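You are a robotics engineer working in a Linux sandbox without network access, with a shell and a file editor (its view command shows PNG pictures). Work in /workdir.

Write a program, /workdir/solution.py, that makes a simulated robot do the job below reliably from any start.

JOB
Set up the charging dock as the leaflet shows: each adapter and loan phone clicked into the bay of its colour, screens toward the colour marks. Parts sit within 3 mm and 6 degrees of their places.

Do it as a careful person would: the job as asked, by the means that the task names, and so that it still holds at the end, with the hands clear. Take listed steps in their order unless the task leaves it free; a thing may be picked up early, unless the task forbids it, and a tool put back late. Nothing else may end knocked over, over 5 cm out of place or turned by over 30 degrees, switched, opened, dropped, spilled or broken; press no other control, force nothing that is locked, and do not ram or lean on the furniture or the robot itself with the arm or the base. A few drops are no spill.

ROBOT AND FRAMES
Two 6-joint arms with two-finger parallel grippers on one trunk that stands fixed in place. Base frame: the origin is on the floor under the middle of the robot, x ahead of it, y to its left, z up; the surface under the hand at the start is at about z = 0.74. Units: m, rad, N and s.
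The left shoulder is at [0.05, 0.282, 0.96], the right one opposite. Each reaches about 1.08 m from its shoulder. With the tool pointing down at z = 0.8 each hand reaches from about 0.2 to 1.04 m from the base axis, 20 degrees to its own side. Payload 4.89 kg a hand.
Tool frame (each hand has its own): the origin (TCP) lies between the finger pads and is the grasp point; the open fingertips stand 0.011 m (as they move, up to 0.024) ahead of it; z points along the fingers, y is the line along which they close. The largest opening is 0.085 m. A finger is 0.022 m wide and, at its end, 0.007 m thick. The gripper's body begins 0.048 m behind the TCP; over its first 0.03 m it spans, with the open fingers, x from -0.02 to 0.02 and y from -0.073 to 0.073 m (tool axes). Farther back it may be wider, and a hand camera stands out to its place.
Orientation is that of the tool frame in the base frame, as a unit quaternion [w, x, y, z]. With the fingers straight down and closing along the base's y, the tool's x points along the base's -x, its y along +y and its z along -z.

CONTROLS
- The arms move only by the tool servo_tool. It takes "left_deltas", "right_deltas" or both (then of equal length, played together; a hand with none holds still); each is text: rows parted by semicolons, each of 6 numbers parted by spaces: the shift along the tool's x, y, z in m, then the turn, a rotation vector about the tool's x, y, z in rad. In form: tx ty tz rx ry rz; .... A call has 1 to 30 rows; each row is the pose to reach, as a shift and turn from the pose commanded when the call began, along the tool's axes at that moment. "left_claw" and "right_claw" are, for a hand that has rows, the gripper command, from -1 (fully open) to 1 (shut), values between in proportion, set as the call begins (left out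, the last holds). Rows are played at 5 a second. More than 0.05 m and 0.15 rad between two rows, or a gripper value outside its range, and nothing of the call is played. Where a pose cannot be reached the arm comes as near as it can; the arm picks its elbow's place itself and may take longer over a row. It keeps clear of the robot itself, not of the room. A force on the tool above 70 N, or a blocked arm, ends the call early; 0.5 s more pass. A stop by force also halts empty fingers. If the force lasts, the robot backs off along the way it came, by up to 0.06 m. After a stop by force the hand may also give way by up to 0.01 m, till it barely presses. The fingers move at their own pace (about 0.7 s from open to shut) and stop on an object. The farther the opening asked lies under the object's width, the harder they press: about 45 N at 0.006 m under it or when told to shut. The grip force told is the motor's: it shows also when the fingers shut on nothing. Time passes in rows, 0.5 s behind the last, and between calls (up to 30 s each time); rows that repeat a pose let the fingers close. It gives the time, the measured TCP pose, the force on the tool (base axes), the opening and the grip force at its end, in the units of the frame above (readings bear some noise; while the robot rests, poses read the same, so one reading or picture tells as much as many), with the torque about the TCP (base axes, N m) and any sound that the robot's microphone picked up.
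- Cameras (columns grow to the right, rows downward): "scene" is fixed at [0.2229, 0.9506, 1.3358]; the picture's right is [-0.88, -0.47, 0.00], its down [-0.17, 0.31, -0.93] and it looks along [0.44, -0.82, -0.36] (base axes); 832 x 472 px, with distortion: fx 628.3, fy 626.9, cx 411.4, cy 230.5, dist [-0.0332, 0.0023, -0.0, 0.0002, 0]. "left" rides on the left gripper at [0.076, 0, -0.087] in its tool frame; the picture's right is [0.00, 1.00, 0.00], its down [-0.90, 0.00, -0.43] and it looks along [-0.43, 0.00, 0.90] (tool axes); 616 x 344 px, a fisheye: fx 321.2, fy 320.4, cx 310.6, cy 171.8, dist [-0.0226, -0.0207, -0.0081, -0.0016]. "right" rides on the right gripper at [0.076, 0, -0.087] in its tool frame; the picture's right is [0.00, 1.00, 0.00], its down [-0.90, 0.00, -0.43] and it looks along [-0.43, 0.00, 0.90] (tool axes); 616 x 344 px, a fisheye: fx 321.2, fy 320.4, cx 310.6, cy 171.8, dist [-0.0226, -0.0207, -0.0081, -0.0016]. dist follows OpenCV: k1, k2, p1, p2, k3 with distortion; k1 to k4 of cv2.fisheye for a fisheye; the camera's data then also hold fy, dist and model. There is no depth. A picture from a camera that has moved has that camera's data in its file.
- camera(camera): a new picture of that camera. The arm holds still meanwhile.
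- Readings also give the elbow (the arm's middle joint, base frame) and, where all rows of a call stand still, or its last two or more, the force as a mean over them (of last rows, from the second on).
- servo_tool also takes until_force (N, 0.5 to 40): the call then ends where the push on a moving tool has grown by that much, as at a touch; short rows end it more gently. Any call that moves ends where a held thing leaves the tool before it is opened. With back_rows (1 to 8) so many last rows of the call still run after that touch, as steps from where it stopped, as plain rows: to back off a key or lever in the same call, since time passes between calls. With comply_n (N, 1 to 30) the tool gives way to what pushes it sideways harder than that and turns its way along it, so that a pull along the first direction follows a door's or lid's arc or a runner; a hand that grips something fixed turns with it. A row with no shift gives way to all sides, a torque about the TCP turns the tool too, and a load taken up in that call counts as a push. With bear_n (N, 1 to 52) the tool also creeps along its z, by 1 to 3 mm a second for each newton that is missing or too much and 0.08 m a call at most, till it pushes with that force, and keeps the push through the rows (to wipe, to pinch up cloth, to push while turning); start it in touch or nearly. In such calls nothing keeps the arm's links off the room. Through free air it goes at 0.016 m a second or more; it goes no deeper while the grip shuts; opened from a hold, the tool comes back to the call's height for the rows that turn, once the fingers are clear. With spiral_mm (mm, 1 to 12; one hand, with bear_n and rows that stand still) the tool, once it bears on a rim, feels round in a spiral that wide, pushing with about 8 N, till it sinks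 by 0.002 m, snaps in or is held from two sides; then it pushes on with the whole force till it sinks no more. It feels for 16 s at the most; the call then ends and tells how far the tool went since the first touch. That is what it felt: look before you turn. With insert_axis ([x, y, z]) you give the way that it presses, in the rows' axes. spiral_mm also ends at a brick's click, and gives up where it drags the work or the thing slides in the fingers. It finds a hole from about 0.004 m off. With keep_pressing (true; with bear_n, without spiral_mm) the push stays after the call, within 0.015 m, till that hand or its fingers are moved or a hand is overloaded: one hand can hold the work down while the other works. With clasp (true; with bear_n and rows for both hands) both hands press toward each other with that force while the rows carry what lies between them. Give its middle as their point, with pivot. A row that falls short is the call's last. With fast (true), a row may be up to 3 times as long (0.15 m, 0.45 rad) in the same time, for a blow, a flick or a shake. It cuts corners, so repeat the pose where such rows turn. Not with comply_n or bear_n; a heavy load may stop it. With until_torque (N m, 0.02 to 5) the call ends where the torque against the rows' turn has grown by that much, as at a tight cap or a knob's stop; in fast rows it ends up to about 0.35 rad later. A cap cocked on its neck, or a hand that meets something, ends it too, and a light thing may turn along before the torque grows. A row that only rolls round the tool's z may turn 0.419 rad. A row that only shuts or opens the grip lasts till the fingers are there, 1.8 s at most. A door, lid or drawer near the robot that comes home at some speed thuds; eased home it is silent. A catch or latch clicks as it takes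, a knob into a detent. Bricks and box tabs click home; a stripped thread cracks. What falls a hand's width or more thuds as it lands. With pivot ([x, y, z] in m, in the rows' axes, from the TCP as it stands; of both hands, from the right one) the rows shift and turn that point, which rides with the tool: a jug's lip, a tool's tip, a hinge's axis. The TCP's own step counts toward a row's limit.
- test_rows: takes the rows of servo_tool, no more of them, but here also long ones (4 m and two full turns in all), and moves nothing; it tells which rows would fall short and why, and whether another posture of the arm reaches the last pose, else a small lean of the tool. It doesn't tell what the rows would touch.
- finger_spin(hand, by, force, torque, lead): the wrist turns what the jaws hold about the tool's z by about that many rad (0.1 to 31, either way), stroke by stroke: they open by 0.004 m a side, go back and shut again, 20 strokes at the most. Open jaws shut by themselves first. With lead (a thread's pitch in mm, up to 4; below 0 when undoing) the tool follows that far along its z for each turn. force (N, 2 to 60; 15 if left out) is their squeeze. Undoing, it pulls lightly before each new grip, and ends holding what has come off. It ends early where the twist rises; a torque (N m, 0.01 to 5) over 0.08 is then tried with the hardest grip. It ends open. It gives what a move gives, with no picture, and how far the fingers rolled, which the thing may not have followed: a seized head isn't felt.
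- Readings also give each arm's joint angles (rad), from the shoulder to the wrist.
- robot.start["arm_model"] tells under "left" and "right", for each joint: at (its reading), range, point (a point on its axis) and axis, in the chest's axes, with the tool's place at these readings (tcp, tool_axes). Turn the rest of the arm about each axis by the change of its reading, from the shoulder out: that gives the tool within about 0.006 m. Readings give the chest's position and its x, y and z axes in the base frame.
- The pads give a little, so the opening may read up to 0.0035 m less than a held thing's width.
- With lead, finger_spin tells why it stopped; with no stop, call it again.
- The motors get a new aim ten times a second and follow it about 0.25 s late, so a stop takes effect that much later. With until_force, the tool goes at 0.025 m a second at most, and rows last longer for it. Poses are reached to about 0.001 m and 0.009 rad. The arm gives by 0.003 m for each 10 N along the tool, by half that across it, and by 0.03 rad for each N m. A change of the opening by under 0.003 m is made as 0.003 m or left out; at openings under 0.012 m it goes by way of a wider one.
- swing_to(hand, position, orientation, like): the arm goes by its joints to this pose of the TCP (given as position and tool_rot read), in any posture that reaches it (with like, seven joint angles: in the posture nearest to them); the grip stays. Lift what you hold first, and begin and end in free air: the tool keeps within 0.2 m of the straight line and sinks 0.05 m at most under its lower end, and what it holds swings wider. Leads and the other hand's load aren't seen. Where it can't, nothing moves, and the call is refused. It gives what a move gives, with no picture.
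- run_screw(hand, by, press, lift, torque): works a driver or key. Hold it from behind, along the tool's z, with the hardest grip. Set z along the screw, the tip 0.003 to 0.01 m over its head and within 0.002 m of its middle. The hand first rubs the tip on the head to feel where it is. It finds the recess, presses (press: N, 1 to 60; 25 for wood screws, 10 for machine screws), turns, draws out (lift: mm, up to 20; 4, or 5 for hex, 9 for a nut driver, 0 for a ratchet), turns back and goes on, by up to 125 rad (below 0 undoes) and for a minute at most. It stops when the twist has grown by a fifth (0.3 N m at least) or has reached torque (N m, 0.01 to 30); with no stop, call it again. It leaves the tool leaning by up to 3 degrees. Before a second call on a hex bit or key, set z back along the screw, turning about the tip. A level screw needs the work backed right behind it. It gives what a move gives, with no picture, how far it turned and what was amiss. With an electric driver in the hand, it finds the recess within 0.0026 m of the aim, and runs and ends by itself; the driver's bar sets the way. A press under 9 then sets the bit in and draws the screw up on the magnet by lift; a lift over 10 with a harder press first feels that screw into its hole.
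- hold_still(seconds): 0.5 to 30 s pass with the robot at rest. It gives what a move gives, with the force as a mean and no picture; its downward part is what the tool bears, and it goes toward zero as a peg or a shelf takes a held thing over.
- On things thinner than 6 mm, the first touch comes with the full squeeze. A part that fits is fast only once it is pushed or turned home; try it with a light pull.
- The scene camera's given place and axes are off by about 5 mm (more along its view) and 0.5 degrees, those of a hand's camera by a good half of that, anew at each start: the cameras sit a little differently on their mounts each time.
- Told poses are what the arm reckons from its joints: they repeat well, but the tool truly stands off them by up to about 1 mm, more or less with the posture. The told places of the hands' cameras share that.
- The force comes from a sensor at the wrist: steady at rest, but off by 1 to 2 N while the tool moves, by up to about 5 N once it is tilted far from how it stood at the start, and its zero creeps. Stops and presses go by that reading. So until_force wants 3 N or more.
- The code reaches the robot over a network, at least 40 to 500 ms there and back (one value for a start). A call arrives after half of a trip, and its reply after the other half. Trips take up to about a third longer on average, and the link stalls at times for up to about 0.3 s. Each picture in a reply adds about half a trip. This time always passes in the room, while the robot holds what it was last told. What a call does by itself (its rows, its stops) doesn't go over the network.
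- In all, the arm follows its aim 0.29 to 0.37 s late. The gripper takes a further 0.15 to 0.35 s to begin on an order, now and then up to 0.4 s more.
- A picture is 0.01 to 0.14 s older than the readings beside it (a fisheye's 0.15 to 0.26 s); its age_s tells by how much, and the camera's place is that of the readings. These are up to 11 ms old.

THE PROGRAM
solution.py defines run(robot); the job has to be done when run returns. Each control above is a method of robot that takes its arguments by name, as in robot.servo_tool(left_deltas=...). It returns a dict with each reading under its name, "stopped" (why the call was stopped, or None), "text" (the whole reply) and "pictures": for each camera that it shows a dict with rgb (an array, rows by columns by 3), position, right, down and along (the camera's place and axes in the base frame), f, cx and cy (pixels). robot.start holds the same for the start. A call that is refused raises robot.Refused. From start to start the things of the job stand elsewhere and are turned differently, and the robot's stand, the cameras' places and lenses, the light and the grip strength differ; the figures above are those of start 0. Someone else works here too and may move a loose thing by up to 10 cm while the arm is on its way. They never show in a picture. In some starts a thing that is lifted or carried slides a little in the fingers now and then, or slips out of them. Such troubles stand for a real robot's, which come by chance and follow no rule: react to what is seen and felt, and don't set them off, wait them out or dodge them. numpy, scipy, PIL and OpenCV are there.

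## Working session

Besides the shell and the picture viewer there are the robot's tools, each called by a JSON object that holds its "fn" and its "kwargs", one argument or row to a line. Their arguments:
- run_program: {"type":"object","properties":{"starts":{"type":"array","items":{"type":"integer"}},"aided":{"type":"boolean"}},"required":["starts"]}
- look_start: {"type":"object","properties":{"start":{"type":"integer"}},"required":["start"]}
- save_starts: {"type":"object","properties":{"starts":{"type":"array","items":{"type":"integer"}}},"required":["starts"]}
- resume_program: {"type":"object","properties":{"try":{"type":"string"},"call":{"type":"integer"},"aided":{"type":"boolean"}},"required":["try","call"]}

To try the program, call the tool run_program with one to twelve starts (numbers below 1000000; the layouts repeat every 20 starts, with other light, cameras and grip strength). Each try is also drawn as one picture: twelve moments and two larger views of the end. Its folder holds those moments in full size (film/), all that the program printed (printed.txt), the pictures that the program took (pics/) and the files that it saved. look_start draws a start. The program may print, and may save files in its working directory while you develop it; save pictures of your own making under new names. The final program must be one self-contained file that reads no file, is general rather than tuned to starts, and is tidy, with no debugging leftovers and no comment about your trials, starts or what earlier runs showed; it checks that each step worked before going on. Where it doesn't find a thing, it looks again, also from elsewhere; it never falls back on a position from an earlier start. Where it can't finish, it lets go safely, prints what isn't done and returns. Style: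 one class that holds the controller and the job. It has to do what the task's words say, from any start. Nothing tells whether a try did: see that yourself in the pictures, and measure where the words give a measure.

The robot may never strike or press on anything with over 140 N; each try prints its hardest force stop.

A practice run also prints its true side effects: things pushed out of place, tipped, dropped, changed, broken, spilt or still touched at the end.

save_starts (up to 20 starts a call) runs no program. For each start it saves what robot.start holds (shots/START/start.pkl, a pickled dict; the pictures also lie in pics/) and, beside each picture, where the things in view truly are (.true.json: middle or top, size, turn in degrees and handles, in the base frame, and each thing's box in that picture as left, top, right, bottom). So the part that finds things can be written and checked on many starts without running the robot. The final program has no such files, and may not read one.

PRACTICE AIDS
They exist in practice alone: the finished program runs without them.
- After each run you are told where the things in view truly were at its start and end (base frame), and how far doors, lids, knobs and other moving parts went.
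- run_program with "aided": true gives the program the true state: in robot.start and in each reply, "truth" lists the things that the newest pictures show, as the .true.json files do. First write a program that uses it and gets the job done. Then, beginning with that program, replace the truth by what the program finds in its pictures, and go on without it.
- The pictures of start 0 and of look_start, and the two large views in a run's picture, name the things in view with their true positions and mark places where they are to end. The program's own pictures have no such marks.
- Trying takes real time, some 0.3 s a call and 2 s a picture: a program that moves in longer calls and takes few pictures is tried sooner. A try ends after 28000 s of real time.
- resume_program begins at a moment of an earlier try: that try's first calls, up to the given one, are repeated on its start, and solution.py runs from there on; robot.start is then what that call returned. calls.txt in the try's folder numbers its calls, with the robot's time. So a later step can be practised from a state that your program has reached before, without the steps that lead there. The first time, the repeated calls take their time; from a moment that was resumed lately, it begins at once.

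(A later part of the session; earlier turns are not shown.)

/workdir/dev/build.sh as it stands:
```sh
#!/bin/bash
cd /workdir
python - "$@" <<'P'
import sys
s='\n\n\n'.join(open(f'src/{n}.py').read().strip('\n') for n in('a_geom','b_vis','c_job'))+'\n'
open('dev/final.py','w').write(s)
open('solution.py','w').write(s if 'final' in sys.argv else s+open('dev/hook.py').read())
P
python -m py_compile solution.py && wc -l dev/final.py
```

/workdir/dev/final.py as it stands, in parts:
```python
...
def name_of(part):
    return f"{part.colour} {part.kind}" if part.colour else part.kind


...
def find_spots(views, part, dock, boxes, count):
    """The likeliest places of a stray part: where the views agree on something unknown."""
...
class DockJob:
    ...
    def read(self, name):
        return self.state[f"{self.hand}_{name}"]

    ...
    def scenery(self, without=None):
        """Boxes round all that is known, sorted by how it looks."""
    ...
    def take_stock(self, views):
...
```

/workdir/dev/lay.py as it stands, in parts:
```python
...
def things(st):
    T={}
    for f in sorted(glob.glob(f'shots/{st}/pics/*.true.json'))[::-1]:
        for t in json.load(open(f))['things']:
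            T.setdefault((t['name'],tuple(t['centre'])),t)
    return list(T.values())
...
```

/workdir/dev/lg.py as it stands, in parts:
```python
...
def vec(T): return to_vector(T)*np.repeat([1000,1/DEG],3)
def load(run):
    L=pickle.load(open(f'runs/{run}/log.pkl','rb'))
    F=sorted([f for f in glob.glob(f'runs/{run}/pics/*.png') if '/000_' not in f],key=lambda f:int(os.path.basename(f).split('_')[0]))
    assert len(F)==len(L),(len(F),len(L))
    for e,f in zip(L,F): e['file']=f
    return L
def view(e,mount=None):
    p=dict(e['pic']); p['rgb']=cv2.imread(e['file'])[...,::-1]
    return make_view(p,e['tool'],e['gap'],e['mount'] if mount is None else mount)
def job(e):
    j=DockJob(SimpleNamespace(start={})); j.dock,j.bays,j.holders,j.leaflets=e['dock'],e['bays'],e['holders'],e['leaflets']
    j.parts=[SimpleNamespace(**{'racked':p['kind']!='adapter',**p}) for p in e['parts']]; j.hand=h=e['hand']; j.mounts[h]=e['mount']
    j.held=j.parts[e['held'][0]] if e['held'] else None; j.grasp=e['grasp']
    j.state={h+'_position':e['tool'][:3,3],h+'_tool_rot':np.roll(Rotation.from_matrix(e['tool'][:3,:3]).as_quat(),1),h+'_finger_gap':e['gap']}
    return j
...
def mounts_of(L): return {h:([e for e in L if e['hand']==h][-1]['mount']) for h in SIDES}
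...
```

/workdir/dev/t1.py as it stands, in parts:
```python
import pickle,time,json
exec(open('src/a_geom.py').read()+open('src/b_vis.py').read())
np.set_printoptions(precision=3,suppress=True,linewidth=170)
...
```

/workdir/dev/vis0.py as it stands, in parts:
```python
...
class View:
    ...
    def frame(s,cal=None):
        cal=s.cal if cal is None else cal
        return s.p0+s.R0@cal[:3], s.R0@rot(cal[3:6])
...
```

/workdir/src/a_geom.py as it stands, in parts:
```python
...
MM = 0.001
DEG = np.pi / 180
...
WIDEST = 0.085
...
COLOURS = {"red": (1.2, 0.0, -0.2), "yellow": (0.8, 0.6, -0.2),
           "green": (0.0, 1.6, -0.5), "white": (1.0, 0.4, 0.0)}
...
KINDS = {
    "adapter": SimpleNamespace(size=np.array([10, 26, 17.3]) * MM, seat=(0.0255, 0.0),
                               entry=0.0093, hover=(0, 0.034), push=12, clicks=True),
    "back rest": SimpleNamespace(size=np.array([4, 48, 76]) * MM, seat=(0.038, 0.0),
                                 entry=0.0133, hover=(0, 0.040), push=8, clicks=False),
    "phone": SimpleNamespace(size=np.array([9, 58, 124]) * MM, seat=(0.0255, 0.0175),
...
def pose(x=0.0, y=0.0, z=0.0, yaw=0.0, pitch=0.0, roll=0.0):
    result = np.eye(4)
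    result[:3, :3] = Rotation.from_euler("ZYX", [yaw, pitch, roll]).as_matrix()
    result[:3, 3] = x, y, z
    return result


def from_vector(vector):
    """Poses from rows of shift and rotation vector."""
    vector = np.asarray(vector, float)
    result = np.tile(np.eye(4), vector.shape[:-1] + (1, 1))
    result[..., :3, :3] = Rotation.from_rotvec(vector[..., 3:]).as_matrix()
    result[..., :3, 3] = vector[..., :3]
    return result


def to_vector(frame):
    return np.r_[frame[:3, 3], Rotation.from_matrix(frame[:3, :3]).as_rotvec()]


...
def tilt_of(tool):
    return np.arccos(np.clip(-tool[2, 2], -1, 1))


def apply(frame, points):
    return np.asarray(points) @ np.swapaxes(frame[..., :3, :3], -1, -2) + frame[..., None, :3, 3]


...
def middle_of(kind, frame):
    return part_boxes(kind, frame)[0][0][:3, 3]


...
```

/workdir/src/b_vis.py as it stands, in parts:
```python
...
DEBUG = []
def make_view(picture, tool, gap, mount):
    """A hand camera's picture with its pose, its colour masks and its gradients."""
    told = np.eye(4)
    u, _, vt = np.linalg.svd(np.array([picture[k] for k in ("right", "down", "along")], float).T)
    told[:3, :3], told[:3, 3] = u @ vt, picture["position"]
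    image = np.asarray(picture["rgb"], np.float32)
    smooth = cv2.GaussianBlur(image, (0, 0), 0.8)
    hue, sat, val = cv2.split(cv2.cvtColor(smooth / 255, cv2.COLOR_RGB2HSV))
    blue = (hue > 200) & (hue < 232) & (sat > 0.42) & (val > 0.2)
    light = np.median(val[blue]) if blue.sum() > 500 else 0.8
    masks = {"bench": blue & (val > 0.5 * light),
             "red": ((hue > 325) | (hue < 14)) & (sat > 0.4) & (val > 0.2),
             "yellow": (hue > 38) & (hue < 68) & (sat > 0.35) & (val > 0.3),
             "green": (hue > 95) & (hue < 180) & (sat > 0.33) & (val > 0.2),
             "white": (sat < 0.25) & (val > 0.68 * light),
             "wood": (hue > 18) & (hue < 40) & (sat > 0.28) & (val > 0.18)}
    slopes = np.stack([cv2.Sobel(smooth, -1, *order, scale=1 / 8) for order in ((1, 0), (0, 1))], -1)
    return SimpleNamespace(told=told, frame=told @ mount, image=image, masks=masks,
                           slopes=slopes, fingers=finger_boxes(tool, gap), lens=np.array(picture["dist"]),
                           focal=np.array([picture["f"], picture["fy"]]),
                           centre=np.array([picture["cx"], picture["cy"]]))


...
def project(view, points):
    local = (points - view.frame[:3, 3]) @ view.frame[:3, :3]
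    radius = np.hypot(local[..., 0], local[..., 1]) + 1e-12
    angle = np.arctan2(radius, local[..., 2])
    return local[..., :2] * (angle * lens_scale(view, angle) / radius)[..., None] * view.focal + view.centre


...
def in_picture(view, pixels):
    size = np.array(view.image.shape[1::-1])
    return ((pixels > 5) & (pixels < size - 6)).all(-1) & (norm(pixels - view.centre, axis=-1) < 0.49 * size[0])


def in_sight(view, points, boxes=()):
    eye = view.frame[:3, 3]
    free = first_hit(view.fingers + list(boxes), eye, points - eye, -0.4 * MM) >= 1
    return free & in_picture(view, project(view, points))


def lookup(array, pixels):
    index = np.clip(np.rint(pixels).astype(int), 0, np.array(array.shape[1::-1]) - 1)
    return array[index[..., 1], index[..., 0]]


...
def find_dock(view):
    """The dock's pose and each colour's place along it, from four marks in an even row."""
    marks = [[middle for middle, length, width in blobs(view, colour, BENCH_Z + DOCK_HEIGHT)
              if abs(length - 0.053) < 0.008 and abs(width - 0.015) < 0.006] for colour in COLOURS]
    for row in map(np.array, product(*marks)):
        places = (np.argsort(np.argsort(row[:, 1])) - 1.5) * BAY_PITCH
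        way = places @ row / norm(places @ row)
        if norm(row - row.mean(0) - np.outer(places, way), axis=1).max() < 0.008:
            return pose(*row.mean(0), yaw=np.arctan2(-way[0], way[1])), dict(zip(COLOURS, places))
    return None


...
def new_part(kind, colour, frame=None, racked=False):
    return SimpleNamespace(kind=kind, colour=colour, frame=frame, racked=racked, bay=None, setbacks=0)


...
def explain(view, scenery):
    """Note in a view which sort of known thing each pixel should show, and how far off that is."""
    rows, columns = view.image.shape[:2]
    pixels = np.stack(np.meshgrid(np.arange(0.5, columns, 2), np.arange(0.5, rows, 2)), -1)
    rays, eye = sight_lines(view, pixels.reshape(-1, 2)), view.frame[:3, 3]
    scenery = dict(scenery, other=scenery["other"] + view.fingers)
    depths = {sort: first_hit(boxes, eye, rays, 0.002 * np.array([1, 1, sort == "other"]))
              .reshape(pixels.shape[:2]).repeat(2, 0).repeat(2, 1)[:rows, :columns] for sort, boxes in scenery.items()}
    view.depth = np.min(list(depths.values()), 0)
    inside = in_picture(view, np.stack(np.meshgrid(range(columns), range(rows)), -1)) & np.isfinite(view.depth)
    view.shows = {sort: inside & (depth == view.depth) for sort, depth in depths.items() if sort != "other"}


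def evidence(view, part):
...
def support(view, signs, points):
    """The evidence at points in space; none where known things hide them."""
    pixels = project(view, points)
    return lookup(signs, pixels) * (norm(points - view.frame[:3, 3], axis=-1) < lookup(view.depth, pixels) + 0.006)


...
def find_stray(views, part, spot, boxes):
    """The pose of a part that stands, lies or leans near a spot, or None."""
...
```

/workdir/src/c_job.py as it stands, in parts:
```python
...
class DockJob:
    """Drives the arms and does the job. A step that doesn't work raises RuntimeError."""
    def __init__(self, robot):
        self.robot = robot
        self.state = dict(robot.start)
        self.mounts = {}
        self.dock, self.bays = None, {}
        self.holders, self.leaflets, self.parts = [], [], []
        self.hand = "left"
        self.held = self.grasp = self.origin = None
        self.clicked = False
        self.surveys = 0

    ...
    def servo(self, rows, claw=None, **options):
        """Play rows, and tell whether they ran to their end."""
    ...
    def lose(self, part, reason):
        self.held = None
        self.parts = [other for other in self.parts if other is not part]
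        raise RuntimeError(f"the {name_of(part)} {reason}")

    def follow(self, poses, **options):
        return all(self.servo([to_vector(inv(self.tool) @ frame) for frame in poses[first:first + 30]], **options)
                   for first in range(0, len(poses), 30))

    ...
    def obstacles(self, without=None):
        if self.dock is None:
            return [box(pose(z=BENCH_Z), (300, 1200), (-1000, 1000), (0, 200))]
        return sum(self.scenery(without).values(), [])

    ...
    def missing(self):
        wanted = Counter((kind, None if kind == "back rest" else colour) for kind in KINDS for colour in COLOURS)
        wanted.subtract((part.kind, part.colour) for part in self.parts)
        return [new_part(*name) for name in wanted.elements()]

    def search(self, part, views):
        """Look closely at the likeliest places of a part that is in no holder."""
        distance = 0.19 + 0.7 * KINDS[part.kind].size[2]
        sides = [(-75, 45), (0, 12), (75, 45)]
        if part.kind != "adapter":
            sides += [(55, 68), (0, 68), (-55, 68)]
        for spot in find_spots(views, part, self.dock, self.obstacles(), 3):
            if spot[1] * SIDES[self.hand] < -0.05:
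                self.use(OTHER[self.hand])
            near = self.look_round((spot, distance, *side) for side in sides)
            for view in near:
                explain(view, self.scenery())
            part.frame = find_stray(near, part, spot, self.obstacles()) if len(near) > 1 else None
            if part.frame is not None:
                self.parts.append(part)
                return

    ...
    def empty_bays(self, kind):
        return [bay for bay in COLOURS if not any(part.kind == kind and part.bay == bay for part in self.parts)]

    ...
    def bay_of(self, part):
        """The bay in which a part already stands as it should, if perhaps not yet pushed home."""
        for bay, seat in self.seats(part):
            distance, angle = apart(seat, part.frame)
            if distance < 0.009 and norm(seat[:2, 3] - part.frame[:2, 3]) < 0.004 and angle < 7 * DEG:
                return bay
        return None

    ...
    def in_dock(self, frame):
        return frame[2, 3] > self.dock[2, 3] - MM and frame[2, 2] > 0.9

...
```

View /workdir/dev/a.png

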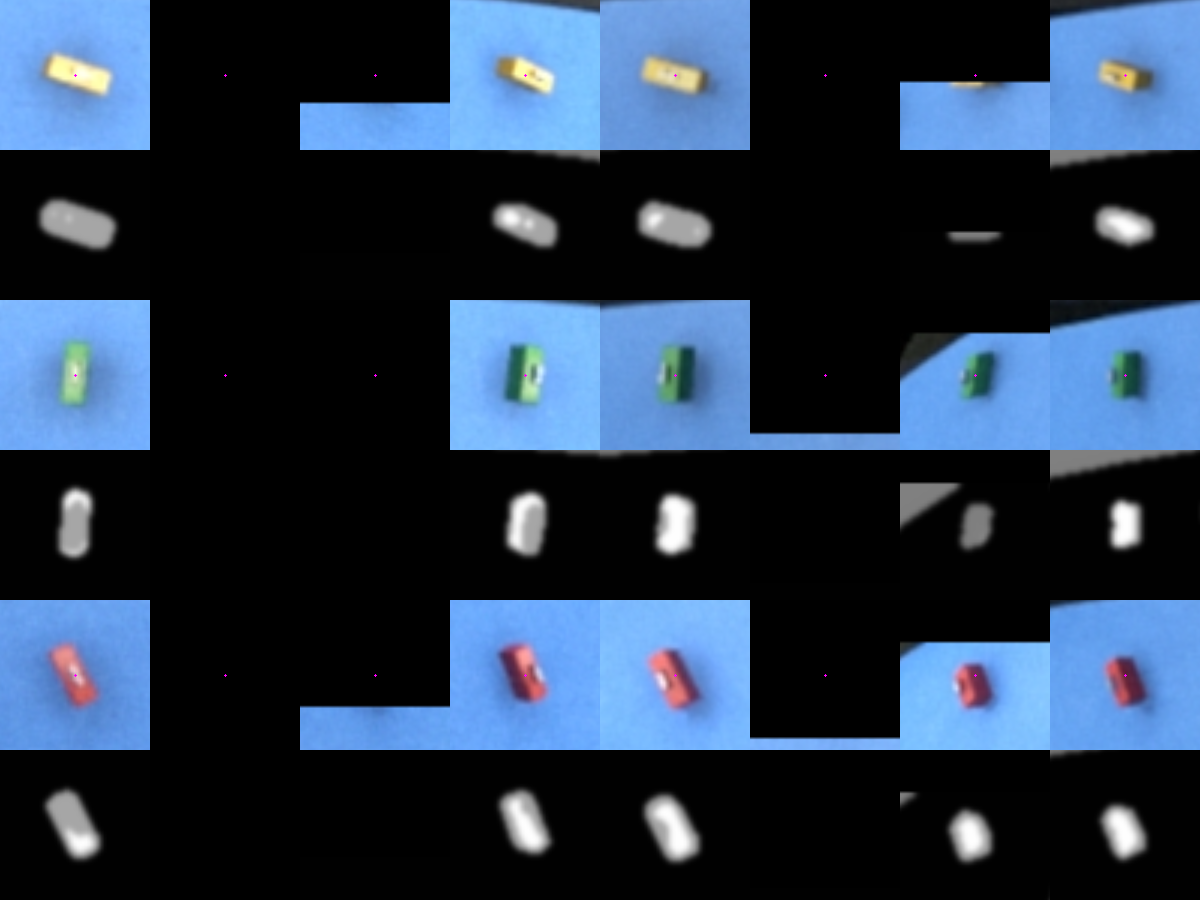

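```bash
cd /workdir && cat > dev/t12.py <<'E'
from lg import *
D={}
def hsv(v,P):
    ok=in_sight(v,P,B)
    if not ok.all(): return None
    c=lookup(v.image,project(v,P)).mean(0)
    h=cv2.cvtColor((c/255).astype(np.float32)[None,None],cv2.COLOR_RGB2HSV)[0,0]; h[0]=(h[0]+60)%360-60
    h[2]/=np.median(v.image.max(-1)[v.masks['bench']])/255
    return h
for run in sorted(glob.glob('runs/01[23]_*')):
    L=load(run[5:]); M=mounts_of(L); first=[e for e in L if 'pick' in e['tag']][0]; j=job(first); j.parts=[p for p in j.parts if p.kind!='adapter']; B=j.obstacles()
    import json
    T=None
    for e in L:
        if e['n']>=first['n'] or e['dock'] is None: continue
        a=[x for x in e['truth'] if 'adapter' in x['name']]
        if len(a)==4: T=a
    for e in L:
        if e['n']>=first['n'] or e['dock'] is None: continue
        v=view(e,M[e['hand']])
        for c,y in j.bays.items():
            D.setdefault('mark '+c,[]).append(hsv(v,apply(j.dock,[(0,y-10*MM,.001),(0,y+10*MM,.001)])))
        D.setdefault('dock',[]).append(hsv(v,apply(j.dock,[(0,0,.001),(0.01,0,.001)])))
        for h in j.holders: D.setdefault('wood',[]).append(hsv(v,apply(h,[(-.089,0.01,.001),(-.089,-.01,.001)])))
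        for c,x in zip(COLOURS,T or []):
            F=pose(*x['centre'],(x['yaw']+90)*DEG)
            D.setdefault('adapter '+c,[]).append(hsv(v,apply(F,[(0,-.008,.005),(0,.008,.005)])))
for k,a in D.items():
    a=np.array([x for x in a if x is not None]); print(k.ljust(15),len(a),*[np.percentile(a[:,i],[1,10,50,90,99]) for i in range(3)])
E
python dev/t12.py
```

```text
mark red        138 [1.6  2.32 3.24 4.08 5.15] [0.58 0.64 0.71 0.73 0.75] [0.7  0.77 0.9  1.01 1.1 ]
mark yellow     153 [43.11 44.   45.74 49.95 52.92] [0.61 0.67 0.76 0.8  0.82] [0.78 0.93 1.03 1.12 1.22]
mark green      156 [123.46 126.8  130.34 132.43 133.38] [0.47 0.5  0.54 0.58 0.61] [0.53 0.61 0.74 0.82 0.88]
mark white      133 [-60.     0.    52.   117.   181.94] [0.   0.   0.05 0.09 0.12] [0.89 0.94 1.05 1.17 1.22]
dock            163 [ 12.4   82.   205.71 230.96 266.28] [0.01 0.02 0.06 0.09 0.11] [0.25 0.31 0.38 0.45 0.48]
wood            149 [29.76 31.31 33.7  36.17 39.41] [0.31 0.37 0.45 0.49 0.52] [0.52 0.62 0.72 0.8  0.86]
adapter red     108 [-20.74 -10.31   1.35   4.03   5.26] [0.32 0.46 0.57 0.68 0.72] [0.67 0.75 0.89 1.   1.04]
adapter yellow  109 [41.19 42.33 44.8  47.54 59.65] [0.25 0.44 0.68 0.77 0.81] [0.69 0.8  0.98 1.07 1.14]
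adapter green   131 [113.02 125.42 133.11 145.61 173.19] [0.23 0.3  0.46 0.56 0.6 ] [0.54 0.63 0.72 0.83 0.95]
adapter white   138 [-18.82  29.31  55.84 175.53 219.18] [0.   0.01 0.05 0.1  0.13] [0.72 0.87 1.01 1.13 1.22]
```

```bash
cd /workdir && python - <<'P'
s=open('src/b_vis.py').read()
s=s.replace('(hue < 14)) & (sat > 0.4)','(hue < 14)) & (sat > 0.27)').replace('(hue > 38) & (hue < 68) & (sat > 0.35)','(hue > 39) & (hue < 70) & (sat > 0.22)').replace('(hue < 180) & (sat > 0.33)','(hue < 180) & (sat > 0.2)').replace('"white": (sat < 0.25)','"white": (sat < 0.2)')
s=s.replace("abs(length - 0.053) < 0.008 and abs(width - 0.015) < 0.006","abs(length - 0.056) < 0.011 and abs(width - 0.018) < 0.009")
s=s.replace('''    view.depth = np.min(list(depths.values()), 0)
    inside = in_picture(view, np.stack(np.meshgrid(range(columns), range(rows)), -1)) & np.isfinite(view.depth)
    view.shows = {sort: inside & (depth == view.depth) for sort, depth in depths.items() if sort != "other"}
''','''    inside = in_picture(view, np.stack(np.meshgrid(range(columns), range(rows)), -1))
    view.depth = np.min(list(depths.values()), 0, initial=2) * inside
    view.shows = {sort: depth == view.depth for sort, depth in depths.items() if sort != "other"}
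''')
s=s.replace('''"""The evidence at points in space; none where known things hide them."""''','''"""The evidence at points in space; none outside the picture or behind known things."""''')
open('src/b_vis.py','w').write(s)
P
dev/build.sh; python dev/t10.py | cut -c1-150 | head -27
cat > dev/t13.py <<'E'
from lg import *
import final
for run in sorted(glob.glob('runs/0[01][238]_*')):
    try: L=load(run[5:]); e=[e for e in L if 'find_dock' in e['tag']][0]
    except Exception: continue
    print(find_dock(view(e)) is not None,end=' ')
final.DEBUG.append(0)
for run in ('013_start1','013_start7'):
    L=load(run); M=mounts_of(L); first=[e for e in L if 'pick' in e['tag']][0]; es=[e for e in L if e['n']<first['n'] and e['dock'] is not None]
    V=[view(e,M[e['hand']]) for e in es]; j=job(first); j.parts=[]; j.take_stock(V)
    for c,x in zip(COLOURS,[a for a in ([x for x in e['truth'] if 'adapter' in x['name']] for e in es) if len(a)==4][0]):
        spot=np.array(x['centre'])+.004; near=sorted([v for v in V if in_sight(v,spot[None],j.obstacles())[0]],key=lambda v:norm(v.frame[:3,3]-spot))[:3]
        t=time.time(); del final.DEBUG[1:]
        for v in near: explain(v,j.scenery())
        F=find_stray(near,new_part('adapter',c),spot,j.obstacles()); T=pose(*x['centre'][:2],.74,(x['yaw']+90)*DEG)
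        f=max(final.DEBUG[2][1],key=lambda f:f.weight)
        print(c,[round(norm(v.frame[:3,3]-spot),2) for v in near],None if F is None else vec(inv(T)@F),vec(inv(T)@f.frame),'%.2f'%f.quality,final.DEBUG[1][1],'%.1fs'%(time.time()-t))
E
python dev/t13.py
```

```text
1323 dev/final.py
012_start0 0 ['red a 2mm 0.45/0.13', 'yello 2mm 0.37/0.12', 'green 2mm 0.29/0.12', 'white 3mm 0.41/0.13'] 3.7s
012_start0 8 ['yello 6mm 0.43/0.14', 'white 3mm 0.42/0.14'] 3.3s
012_start2 0 ['red a 3mm 0.39/0.14', 'yello 3mm 0.35/0.14', 'green 7mm 0.40/0.14', 'white 2mm 0.45/0.08'] 3.4s
012_start2 8 ['back  6mm 0.79/0.20'] 3.0s
012_start2 16 ['back  6mm 0.79/0.19'] 3.1s
013_start1 0 ['red a 3mm 0.37/0.16', 'yello 1mm 0.33/0.16', 'green 2mm 0.36/0.16', 'white 2mm 0.47/0.15'] 3.3s
013_start3 0 ['red a 1mm 0.36/0.12', 'yello 2mm 0.34/0.11', 'green 3mm 0.37/0.11', 'white 2mm 0.34/0.09'] 3.3s
013_start4 0 ['red a 2mm 0.41/0.16', 'yello 2mm 0.46/0.14', 'green 2mm 0.36/0.14', 'white 2mm 0.44/0.06'] 3.4s
013_start5 0 ['red a 2mm 0.44/0.16', 'yello 2mm 0.50/0.14', 'green 1mm 0.41/0.14', 'white 2mm 0.43/0.09'] 3.6s
013_start6 0 ['red a 3mm 0.52/0.17', 'yello 2mm 0.44/0.15', 'green 3mm 0.44/0.15', 'white 3mm 0.47/0.09'] 3.4s
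013_start6 8 ['back  12mm 0.06/0.06'] 2.9s
013_start7 0 ['red a 1mm 0.46/0.16', 'yello 2mm 0.45/0.14', 'green 3mm 0.36/0.14', 'white 3mm 0.43/0.10'] 3.3s
013_start7 8 ['red a 2mm 0.46/0.11', 'yello 1mm 0.41/0.11', 'green 3mm 0.36/0.08'] 3.0s
013_start8 0 ['red a 3mm 0.40/0.17', 'yello 1mm 0.49/0.14', 'green 4mm 0.37/0.14', 'white 2mm 0.45/0.11'] 3.2s
013_start9 0 ['red a 1mm 0.41/0.15', 'yello 2mm 0.45/0.14', 'green 3mm 0.45/0.14', 'white 1mm 0.41/0.08'] 3.1s
phone True 59
[[0.48 0.58 0.78 0.95 0.97]
 [0.76 0.86 0.97 1.   1.  ]
 [0.76 0.86 0.97 1.   1.  ]
 [0.51 0.59 1.36 3.15 4.13]]
phone False 61
[[  0.13   0.14   0.23   0.31   0.33]
 [  0.     0.     0.     0.08   0.15]
 [  0.     0.     0.     0.08   0.15]
 [ 54.61 285.21 562.33 612.69 628.75]]
back rest True 53
[[0.5  0.56 0.77 0.86 0.88]
True True True True True True True True True True Traceback (most recent call last):
  File "/workdir/dev/t13.py", line 15, in <module>
    F=find_stray(near,new_part('adapter',c),spot,j.obstacles()); T=pose(*x['centre'][:2],.74,(x['yaw']+90)*DEG)
  File "/workdir/dev/final.py", line 821, in find_stray
    for frame in search_silhouettes(views, part, spot, boxes) for flip in flips]
                 ~~~~~~~~~~~~~~~~~~^^^^^^^^^^^^^^^^^^^^^^^^^^
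  File "/workdir/dev/final.py", line 809, in search_silhouettes
    trials = frames[:count, None] @ from_vector(steps)
                                    ~~~~~~~~~~~^^^^^^^
  File "/workdir/dev/final.py", line 80, in from_vector
    result[..., :3, :3] = Rotation.from_rotvec(vector[..., 3:]).as_matrix()
                          ~~~~~~~~~~~~~~~~~~~~^^^^^^^^^^^^^^^^^
  File "scipy/spatial/transform/_rotation.pyx", line 1280, in scipy.spatial.transform._rotation.Rotation.from_rotvec
ValueError: Expected `rot_vec` to have shape (3,) or (N, 3), got (30, 40, 3)
```

```bash
cd /workdir && python - <<'P'
s=open('src/a_geom.py').read()
s=s.replace('''    vector = np.asarray(vector, float)
    result = np.tile(np.eye(4), vector.shape[:-1] + (1, 1))
    result[..., :3, :3] = Rotation.from_rotvec(vector[..., 3:]).as_matrix()
    result[..., :3, 3] = vector[..., :3]
    return result
''','''    rows = np.reshape(vector, (-1, 6))
    result = np.tile(np.eye(4), (len(rows), 1, 1))
    result[:, :3, :3] = Rotation.from_rotvec(rows[:, 3:]).as_matrix()
    result[:, :3, 3] = rows[:, :3]
    return result.reshape(*np.shape(vector)[:-1], 4, 4)
''')
open('src/a_geom.py','w').write(s)
s=open('src/c_job.py').read()
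s=s.replace("""        self.held = None
        self.parts = [other for other in self.parts if other is not part]
""","""        self.held = None
        self.parts = [other for other in self.parts if other is not part]
        self.last_seen[name_of(part)] = [middle_of(part.kind, part.frame)]
""")
s=s.replace("        self.mounts = {}\n","        self.mounts, self.last_seen = {}, {}\n")
s=s.replace("""        for spot in find_spots(views, part, self.dock, self.obstacles(), 3):
""","""        best, *others = find_spots(views, part, self.dock, self.obstacles(), 3)
        for spot in [best, *self.last_seen.get(name_of(part), []), *others]:
""")
open('src/c_job.py','w').write(s)
P
cat > dev/hook.py <<'E'


# ================= development hooks (never part of the final file)
import pickle, time, traceback, zlib
np.set_printoptions(precision=2, suppress=True, linewidth=200)
LOG = []
DROPS = __DROPS__
def _v(T): return to_vector(T) * np.repeat([1000, 1 / DEG], 3)
def _centre(kind, frame): return apply(frame, [[-.0025 * (kind == 'back rest'), 0, {'a': .012, 'b': .038, 'p': .062}[kind[0]]]])[0]
def _tag(skip): return [f.name for f in traceback.extract_stack() if f.name not in ('g', '_tag', '<lambda>', '<genexpr>', 'look_at', 'look_round', '_follow') + skip]
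def _near(truth, kind, point):
    c = [x for x in truth or [] if x['name'].endswith(kind)]
    return min(c, key=lambda x: norm(x['centre'] - point), default=None)
def _err(truth, part):
    c = _centre(part.kind, part.frame); t = _near(truth, part.kind, c)
    return f"TRUE {((t['centre'] - c) * 1000).round(1)} {t['tilt']}/{np.arccos(np.clip(part.frame[2, 2], -1, 1)) / DEG:.0f}" if t else ''
class _Rob:
    def __init__(s, r): s.r = r; s.start = r.start; s.Refused = r.Refused; s.n = 0; s.job = None; s.truth = None
    def camera(s, camera):
        rep = s.r.camera(camera=camera); s.n += 1; j = s.job; s.truth = rep.get('truth')
        p = dict(rep['pictures'][camera]); p.pop('rgb')
        tag = _tag(('camera', 'look'))[-2:]
        LOG.append(dict(n=s.n, tag=tag, hand=camera, pic=p, tool=j.tool, gap=j.read('finger_gap'), mount=j.mounts.get(camera, np.eye(4)), dock=j.dock, bays=j.bays,
                        holders=list(j.holders), leaflets=list(j.leaflets), parts=[dict(vars(q)) for q in j.parts],
                        held=[i for i, q in enumerate(j.parts) if q is j.held], grasp=j.grasp, truth=rep.get('truth')))
        print(f'#{s.n} pic {camera} {tag}')
        return rep
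    def servo_tool(s, **k):
        rep = s.r.servo_tool(**k); s.n += 1; j = s.job; h = j.hand; err = ''
        extra = [l[:150] for l in rep['text'].split('\n') if not l.startswith(('left_', 'right_', 'chest', 'clock', 'left joints', 'right joints', 'stopped in'))]
        if j.held:
            j.state.update(rep); err = _err(rep.get('truth'), new_part(j.held.kind, None, j.tool @ inv(j.grasp)))
        print(f"#{s.n} {_tag(('servo', 'follow', 'move', 'servo_tool'))[-1]} {h[0]}", {a: b for a, b in k.items() if 'deltas' not in a and 'axis' not in a} or '', rep[h + '_position'], rep[h + '_force'], rep[h + '_finger_gap'], (rep['stopped'] or '')[:75], extra or '', err)
        return rep
_fit = fit_edges
def fit_edges(views, frame, *a, **k):
    r = _fit(views, frame, *a, **k); _fit.last = (getattr(_fit, 'last', [0, 0])[1], r[1]); return r
_stray = find_stray
def find_stray(views, part, spot, boxes):
    r = _stray(views, part, spot, boxes); LOG[-1]['stray'] = (len(views), part.kind, part.colour, spot, r)
    t = _near([x for e in LOG[-len(views):] for x in e['truth'] or []], part.kind, spot)
    print('   STRAY', name_of(part), 'views', len(views), 'spot', (apply(inv(LOG[-1]['dock']), [spot])[0] * 1000).round(), 'q %.2f' % _fit.last[1],
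          t and (t['centre'], t['yaw'], t['tilt']), 'NONE' if r is None else f"x {r[:3, 0]} z {r[:3, 2]} " + _err([t] if t else [], new_part(part.kind, None, r)))
    return r
def _pre(name, pre, post):
    f = getattr(DockJob, name)
    def g(self, *a, **k):
        c = pre(self, *a, **k)
        r = f(self, *a, **k); post(self, c, r, *a, **k); return r
    setattr(DockJob, name, g)
_pre('see_part', lambda s, p, *a, **k: p.frame, lambda s, c, r, p, *a, **k: print('   see_part', name_of(p), _v(inv(c) @ p.frame).round(1), 'q %.2f' % _fit.last[1], _err(s.robot.truth, p)))
_pre('lose', lambda s, p, why: print('   LOSE', name_of(p), why, 'q %.2f' % _fit.last[1], _err(s.robot.truth, p)), None)
_pre('see_held', lambda s, *a, **k: s.held.frame, lambda s, c, r, *a, **k: print('   see_held', name_of(s.held), _v(inv(c) @ s.held.frame).round(1), np.array(_fit.last)))
_pre('see_dock', lambda s, *a: 0, lambda s, c, r, *a: print('   see_dock', _v(inv(s.dock) @ r).round(1), '%.2f' % _fit.last[1]))
_pre('calibrate', lambda s, v: 0, lambda s, c, r, v: print('   mount', _v(s.mounts[s.hand]), _v(s.dock)))
_pre('has_changed', lambda s: 0, lambda s, c, r: r and print('CHANGED'))
_pre('take_stock', lambda s, v: 0, lambda s, c, r, v: print('   stock', len(s.holders), len(s.leaflets), 'missing', [name_of(p) for p in s.missing()]))
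def _planned(s, c, r, p):
    if not r: return print('== NOPLAN', name_of(p), '%.1fs' % (time.process_time() - c))
    h, goal = r
    print('== PLAN', name_of(p), h.hand, 'w %.0f gap %.0f area %.0f cost %.2f tilts %.0f %.0f' % (h.width / MM, h.gap / MM, h.area, h.cost, tilt_of(p.frame @ h.grasp) / DEG, tilt_of(goal @ h.grasp) / DEG),
          '' if s.bay_of(new_part(p.kind, p.colour, goal)) else f'VIA {_v(inv(s.dock) @ goal).round()}', '%.1fs' % (time.process_time() - c))
_pre('plan', lambda s, *a: time.process_time(), _planned)
_travel = DockJob.travel
def travel(self, *goals):
    p = self.held
    if p and self.robot.drops.get(p.kind) and not hasattr(p, 'tried') and abs(self.origin[2, 2]) > .99 and self.grasp[2, 2] < -.7 and not self.in_dock(self.origin):
        p.tried = True
        if self.robot.drops[p.kind].pop(0):
            legs = next(filter(None, map(self.route, goals))); path = np.vstack(legs); k = int(self.robot.rng.uniform(.15, .9) * len(path))
            if k: self.follow(list(path[:k]))
            print('DROP', name_of(p), (inv(self.dock) @ p.frame)[:3, 3] * 1000)
            self.held = None
            self.follow(list(path[k:k + 4]), claw=max(-1, 1 - 2 * (self.read('finger_gap') + .02) / WIDEST))
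            self.servo(np.zeros((3, 6)))
            self.lose(p, 'slipped out of the fingers')
    _travel(self, *goals)
DockJob.travel = travel
def run(robot):
    t0 = time.time(); r = _Rob(robot); j = DockJob(r); r.job = j
    r.rng = np.random.default_rng(zlib.crc32(np.asarray(robot.start['pictures']['scene']['rgb']).tobytes()))
    r.drops = {k: list(r.rng.permutation(4) < n) for k, n in DROPS.items()}
    try:
        j.run()
    except Exception:
        print(traceback.format_exc())
    pickle.dump(LOG, open('log.pkl', 'wb'))
    print(' ' * 2500 + '\n' + 'END', j.state['clock'], 'wall %.0f cpu %.0f' % (time.time() - t0, time.process_time()), {k: j.empty_bays(k) for k in KINDS if j.empty_bays(k)})
E
cat > dev/build.sh <<'E'
#!/bin/bash
cd /workdir
python - "$@" <<'P'
import sys
s='\n\n\n'.join(open(f'src/{n}.py').read().strip('\n') for n in('a_geom','b_vis','c_job'))+'\n'
open('dev/final.py','w').write(s)
s=''.join(l for l in s.splitlines(True) if 'DEBUG' not in l)
d=dict(zip(('adapter','back rest','phone'),map(int,sys.argv[1]))) if sys.argv[1:] and sys.argv[1].isdigit() else {}
open('solution.py','w').write(s if 'final' in sys.argv else s+open('dev/hook.py').read().replace('__DROPS__',repr(d)))
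P
python -m py_compile solution.py && wc -l dev/final.py
E
cat > dev/s.sh <<'E'
#!/bin/bash
# summary of a batch: s.sh 014
for d in runs/$1_start*; do echo "-- $d"; awk '/^#[0-9]+ /{n=$1} /Setback|Stopped|Trace|Error|VIA|NOPLAN|CHANGED|DROP|Not done|NONE/ && !/slipped out/{print n, $0; next} /STRAY/ && seen{print n,$0} /left the tool/{print n,"REAL SLIP"} /== PLAN/{seen=1}' $d/printed.txt | sed 's/  */ /g' | cut -c1-${2:-170} | head -${3:-40}; done
E
chmod +x dev/s.sh; dev/build.sh; python dev/t13.py
```

```text
1325 dev/final.py
True True True True True True True True True True red [np.float64(0.32), np.float64(0.4), np.float64(0.44)] [ -0.02  -0.05   0.14  -0.     0.   179.57] [ -0.04  -0.39   0.34  -0.53   2.57 178.63] 0.87 [0.16 0.16 0.16 0.16] 1.7s
yellow [np.float64(0.23), np.float64(0.25), np.float64(0.29)] [  0.08   0.09   0.07  -0.     0.   179.52] [  0.37  -0.     0.29  -1.56   1.04 179.68] 0.88 [0.12 0.12 0.12 0.12] 1.6s
green [np.float64(0.23), np.float64(0.28), np.float64(0.29)] [   0.26   -0.64   -0.41    0.      0.   -179.73] [   0.34   -0.49   -0.56    0.41    0.91 -179.66] 0.95 [0.13 0.13 0.13 0.13] 1.7s
white [np.float64(0.18), np.float64(0.2), np.float64(0.26)] [   0.45    0.28   18.5    -0.76 -179.04    1.3 ] [   0.45    0.28   18.5    -0.76 -179.04    1.3 ] 0.95 [0.16 0.16 0.16 0.16] 1.7s
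red [np.float64(0.18), np.float64(0.2), np.float64(0.26)] [  0.06  -0.19  17.75 178.79   0.37  -1.48] [  0.06  -0.19  17.75 178.79   0.37  -1.48] 0.87 [0.15 0.15 0.15 0.15] 1.8s
yellow [np.float64(0.23), np.float64(0.29), np.float64(0.31)] [-7.04 -0.48  0.79 -2.25 22.42 -0.43] [-7.04 -0.48  0.79 -2.25 22.42 -0.43] 0.78 [0.17 0.17 0.17 0.17] 1.9s
green [np.float64(0.26), np.float64(0.29), np.float64(0.32)] [ 0.13 -0.28 -0.05 -0.   -0.   -0.27] [ 0.46 -0.46  0.05 -0.84 -0.92 -0.73] 0.97 [0.13 0.13 0.12 0.12] 1.8s
white [np.float64(0.25), np.float64(0.26), np.float64(0.27)] [ -0.27   0.11  -0.04   0.     0.   179.37] [ -0.57   0.11   0.08   1.9    0.13 179.38] 0.89 [0.14 0.14 0.14 0.14] 1.7s
```

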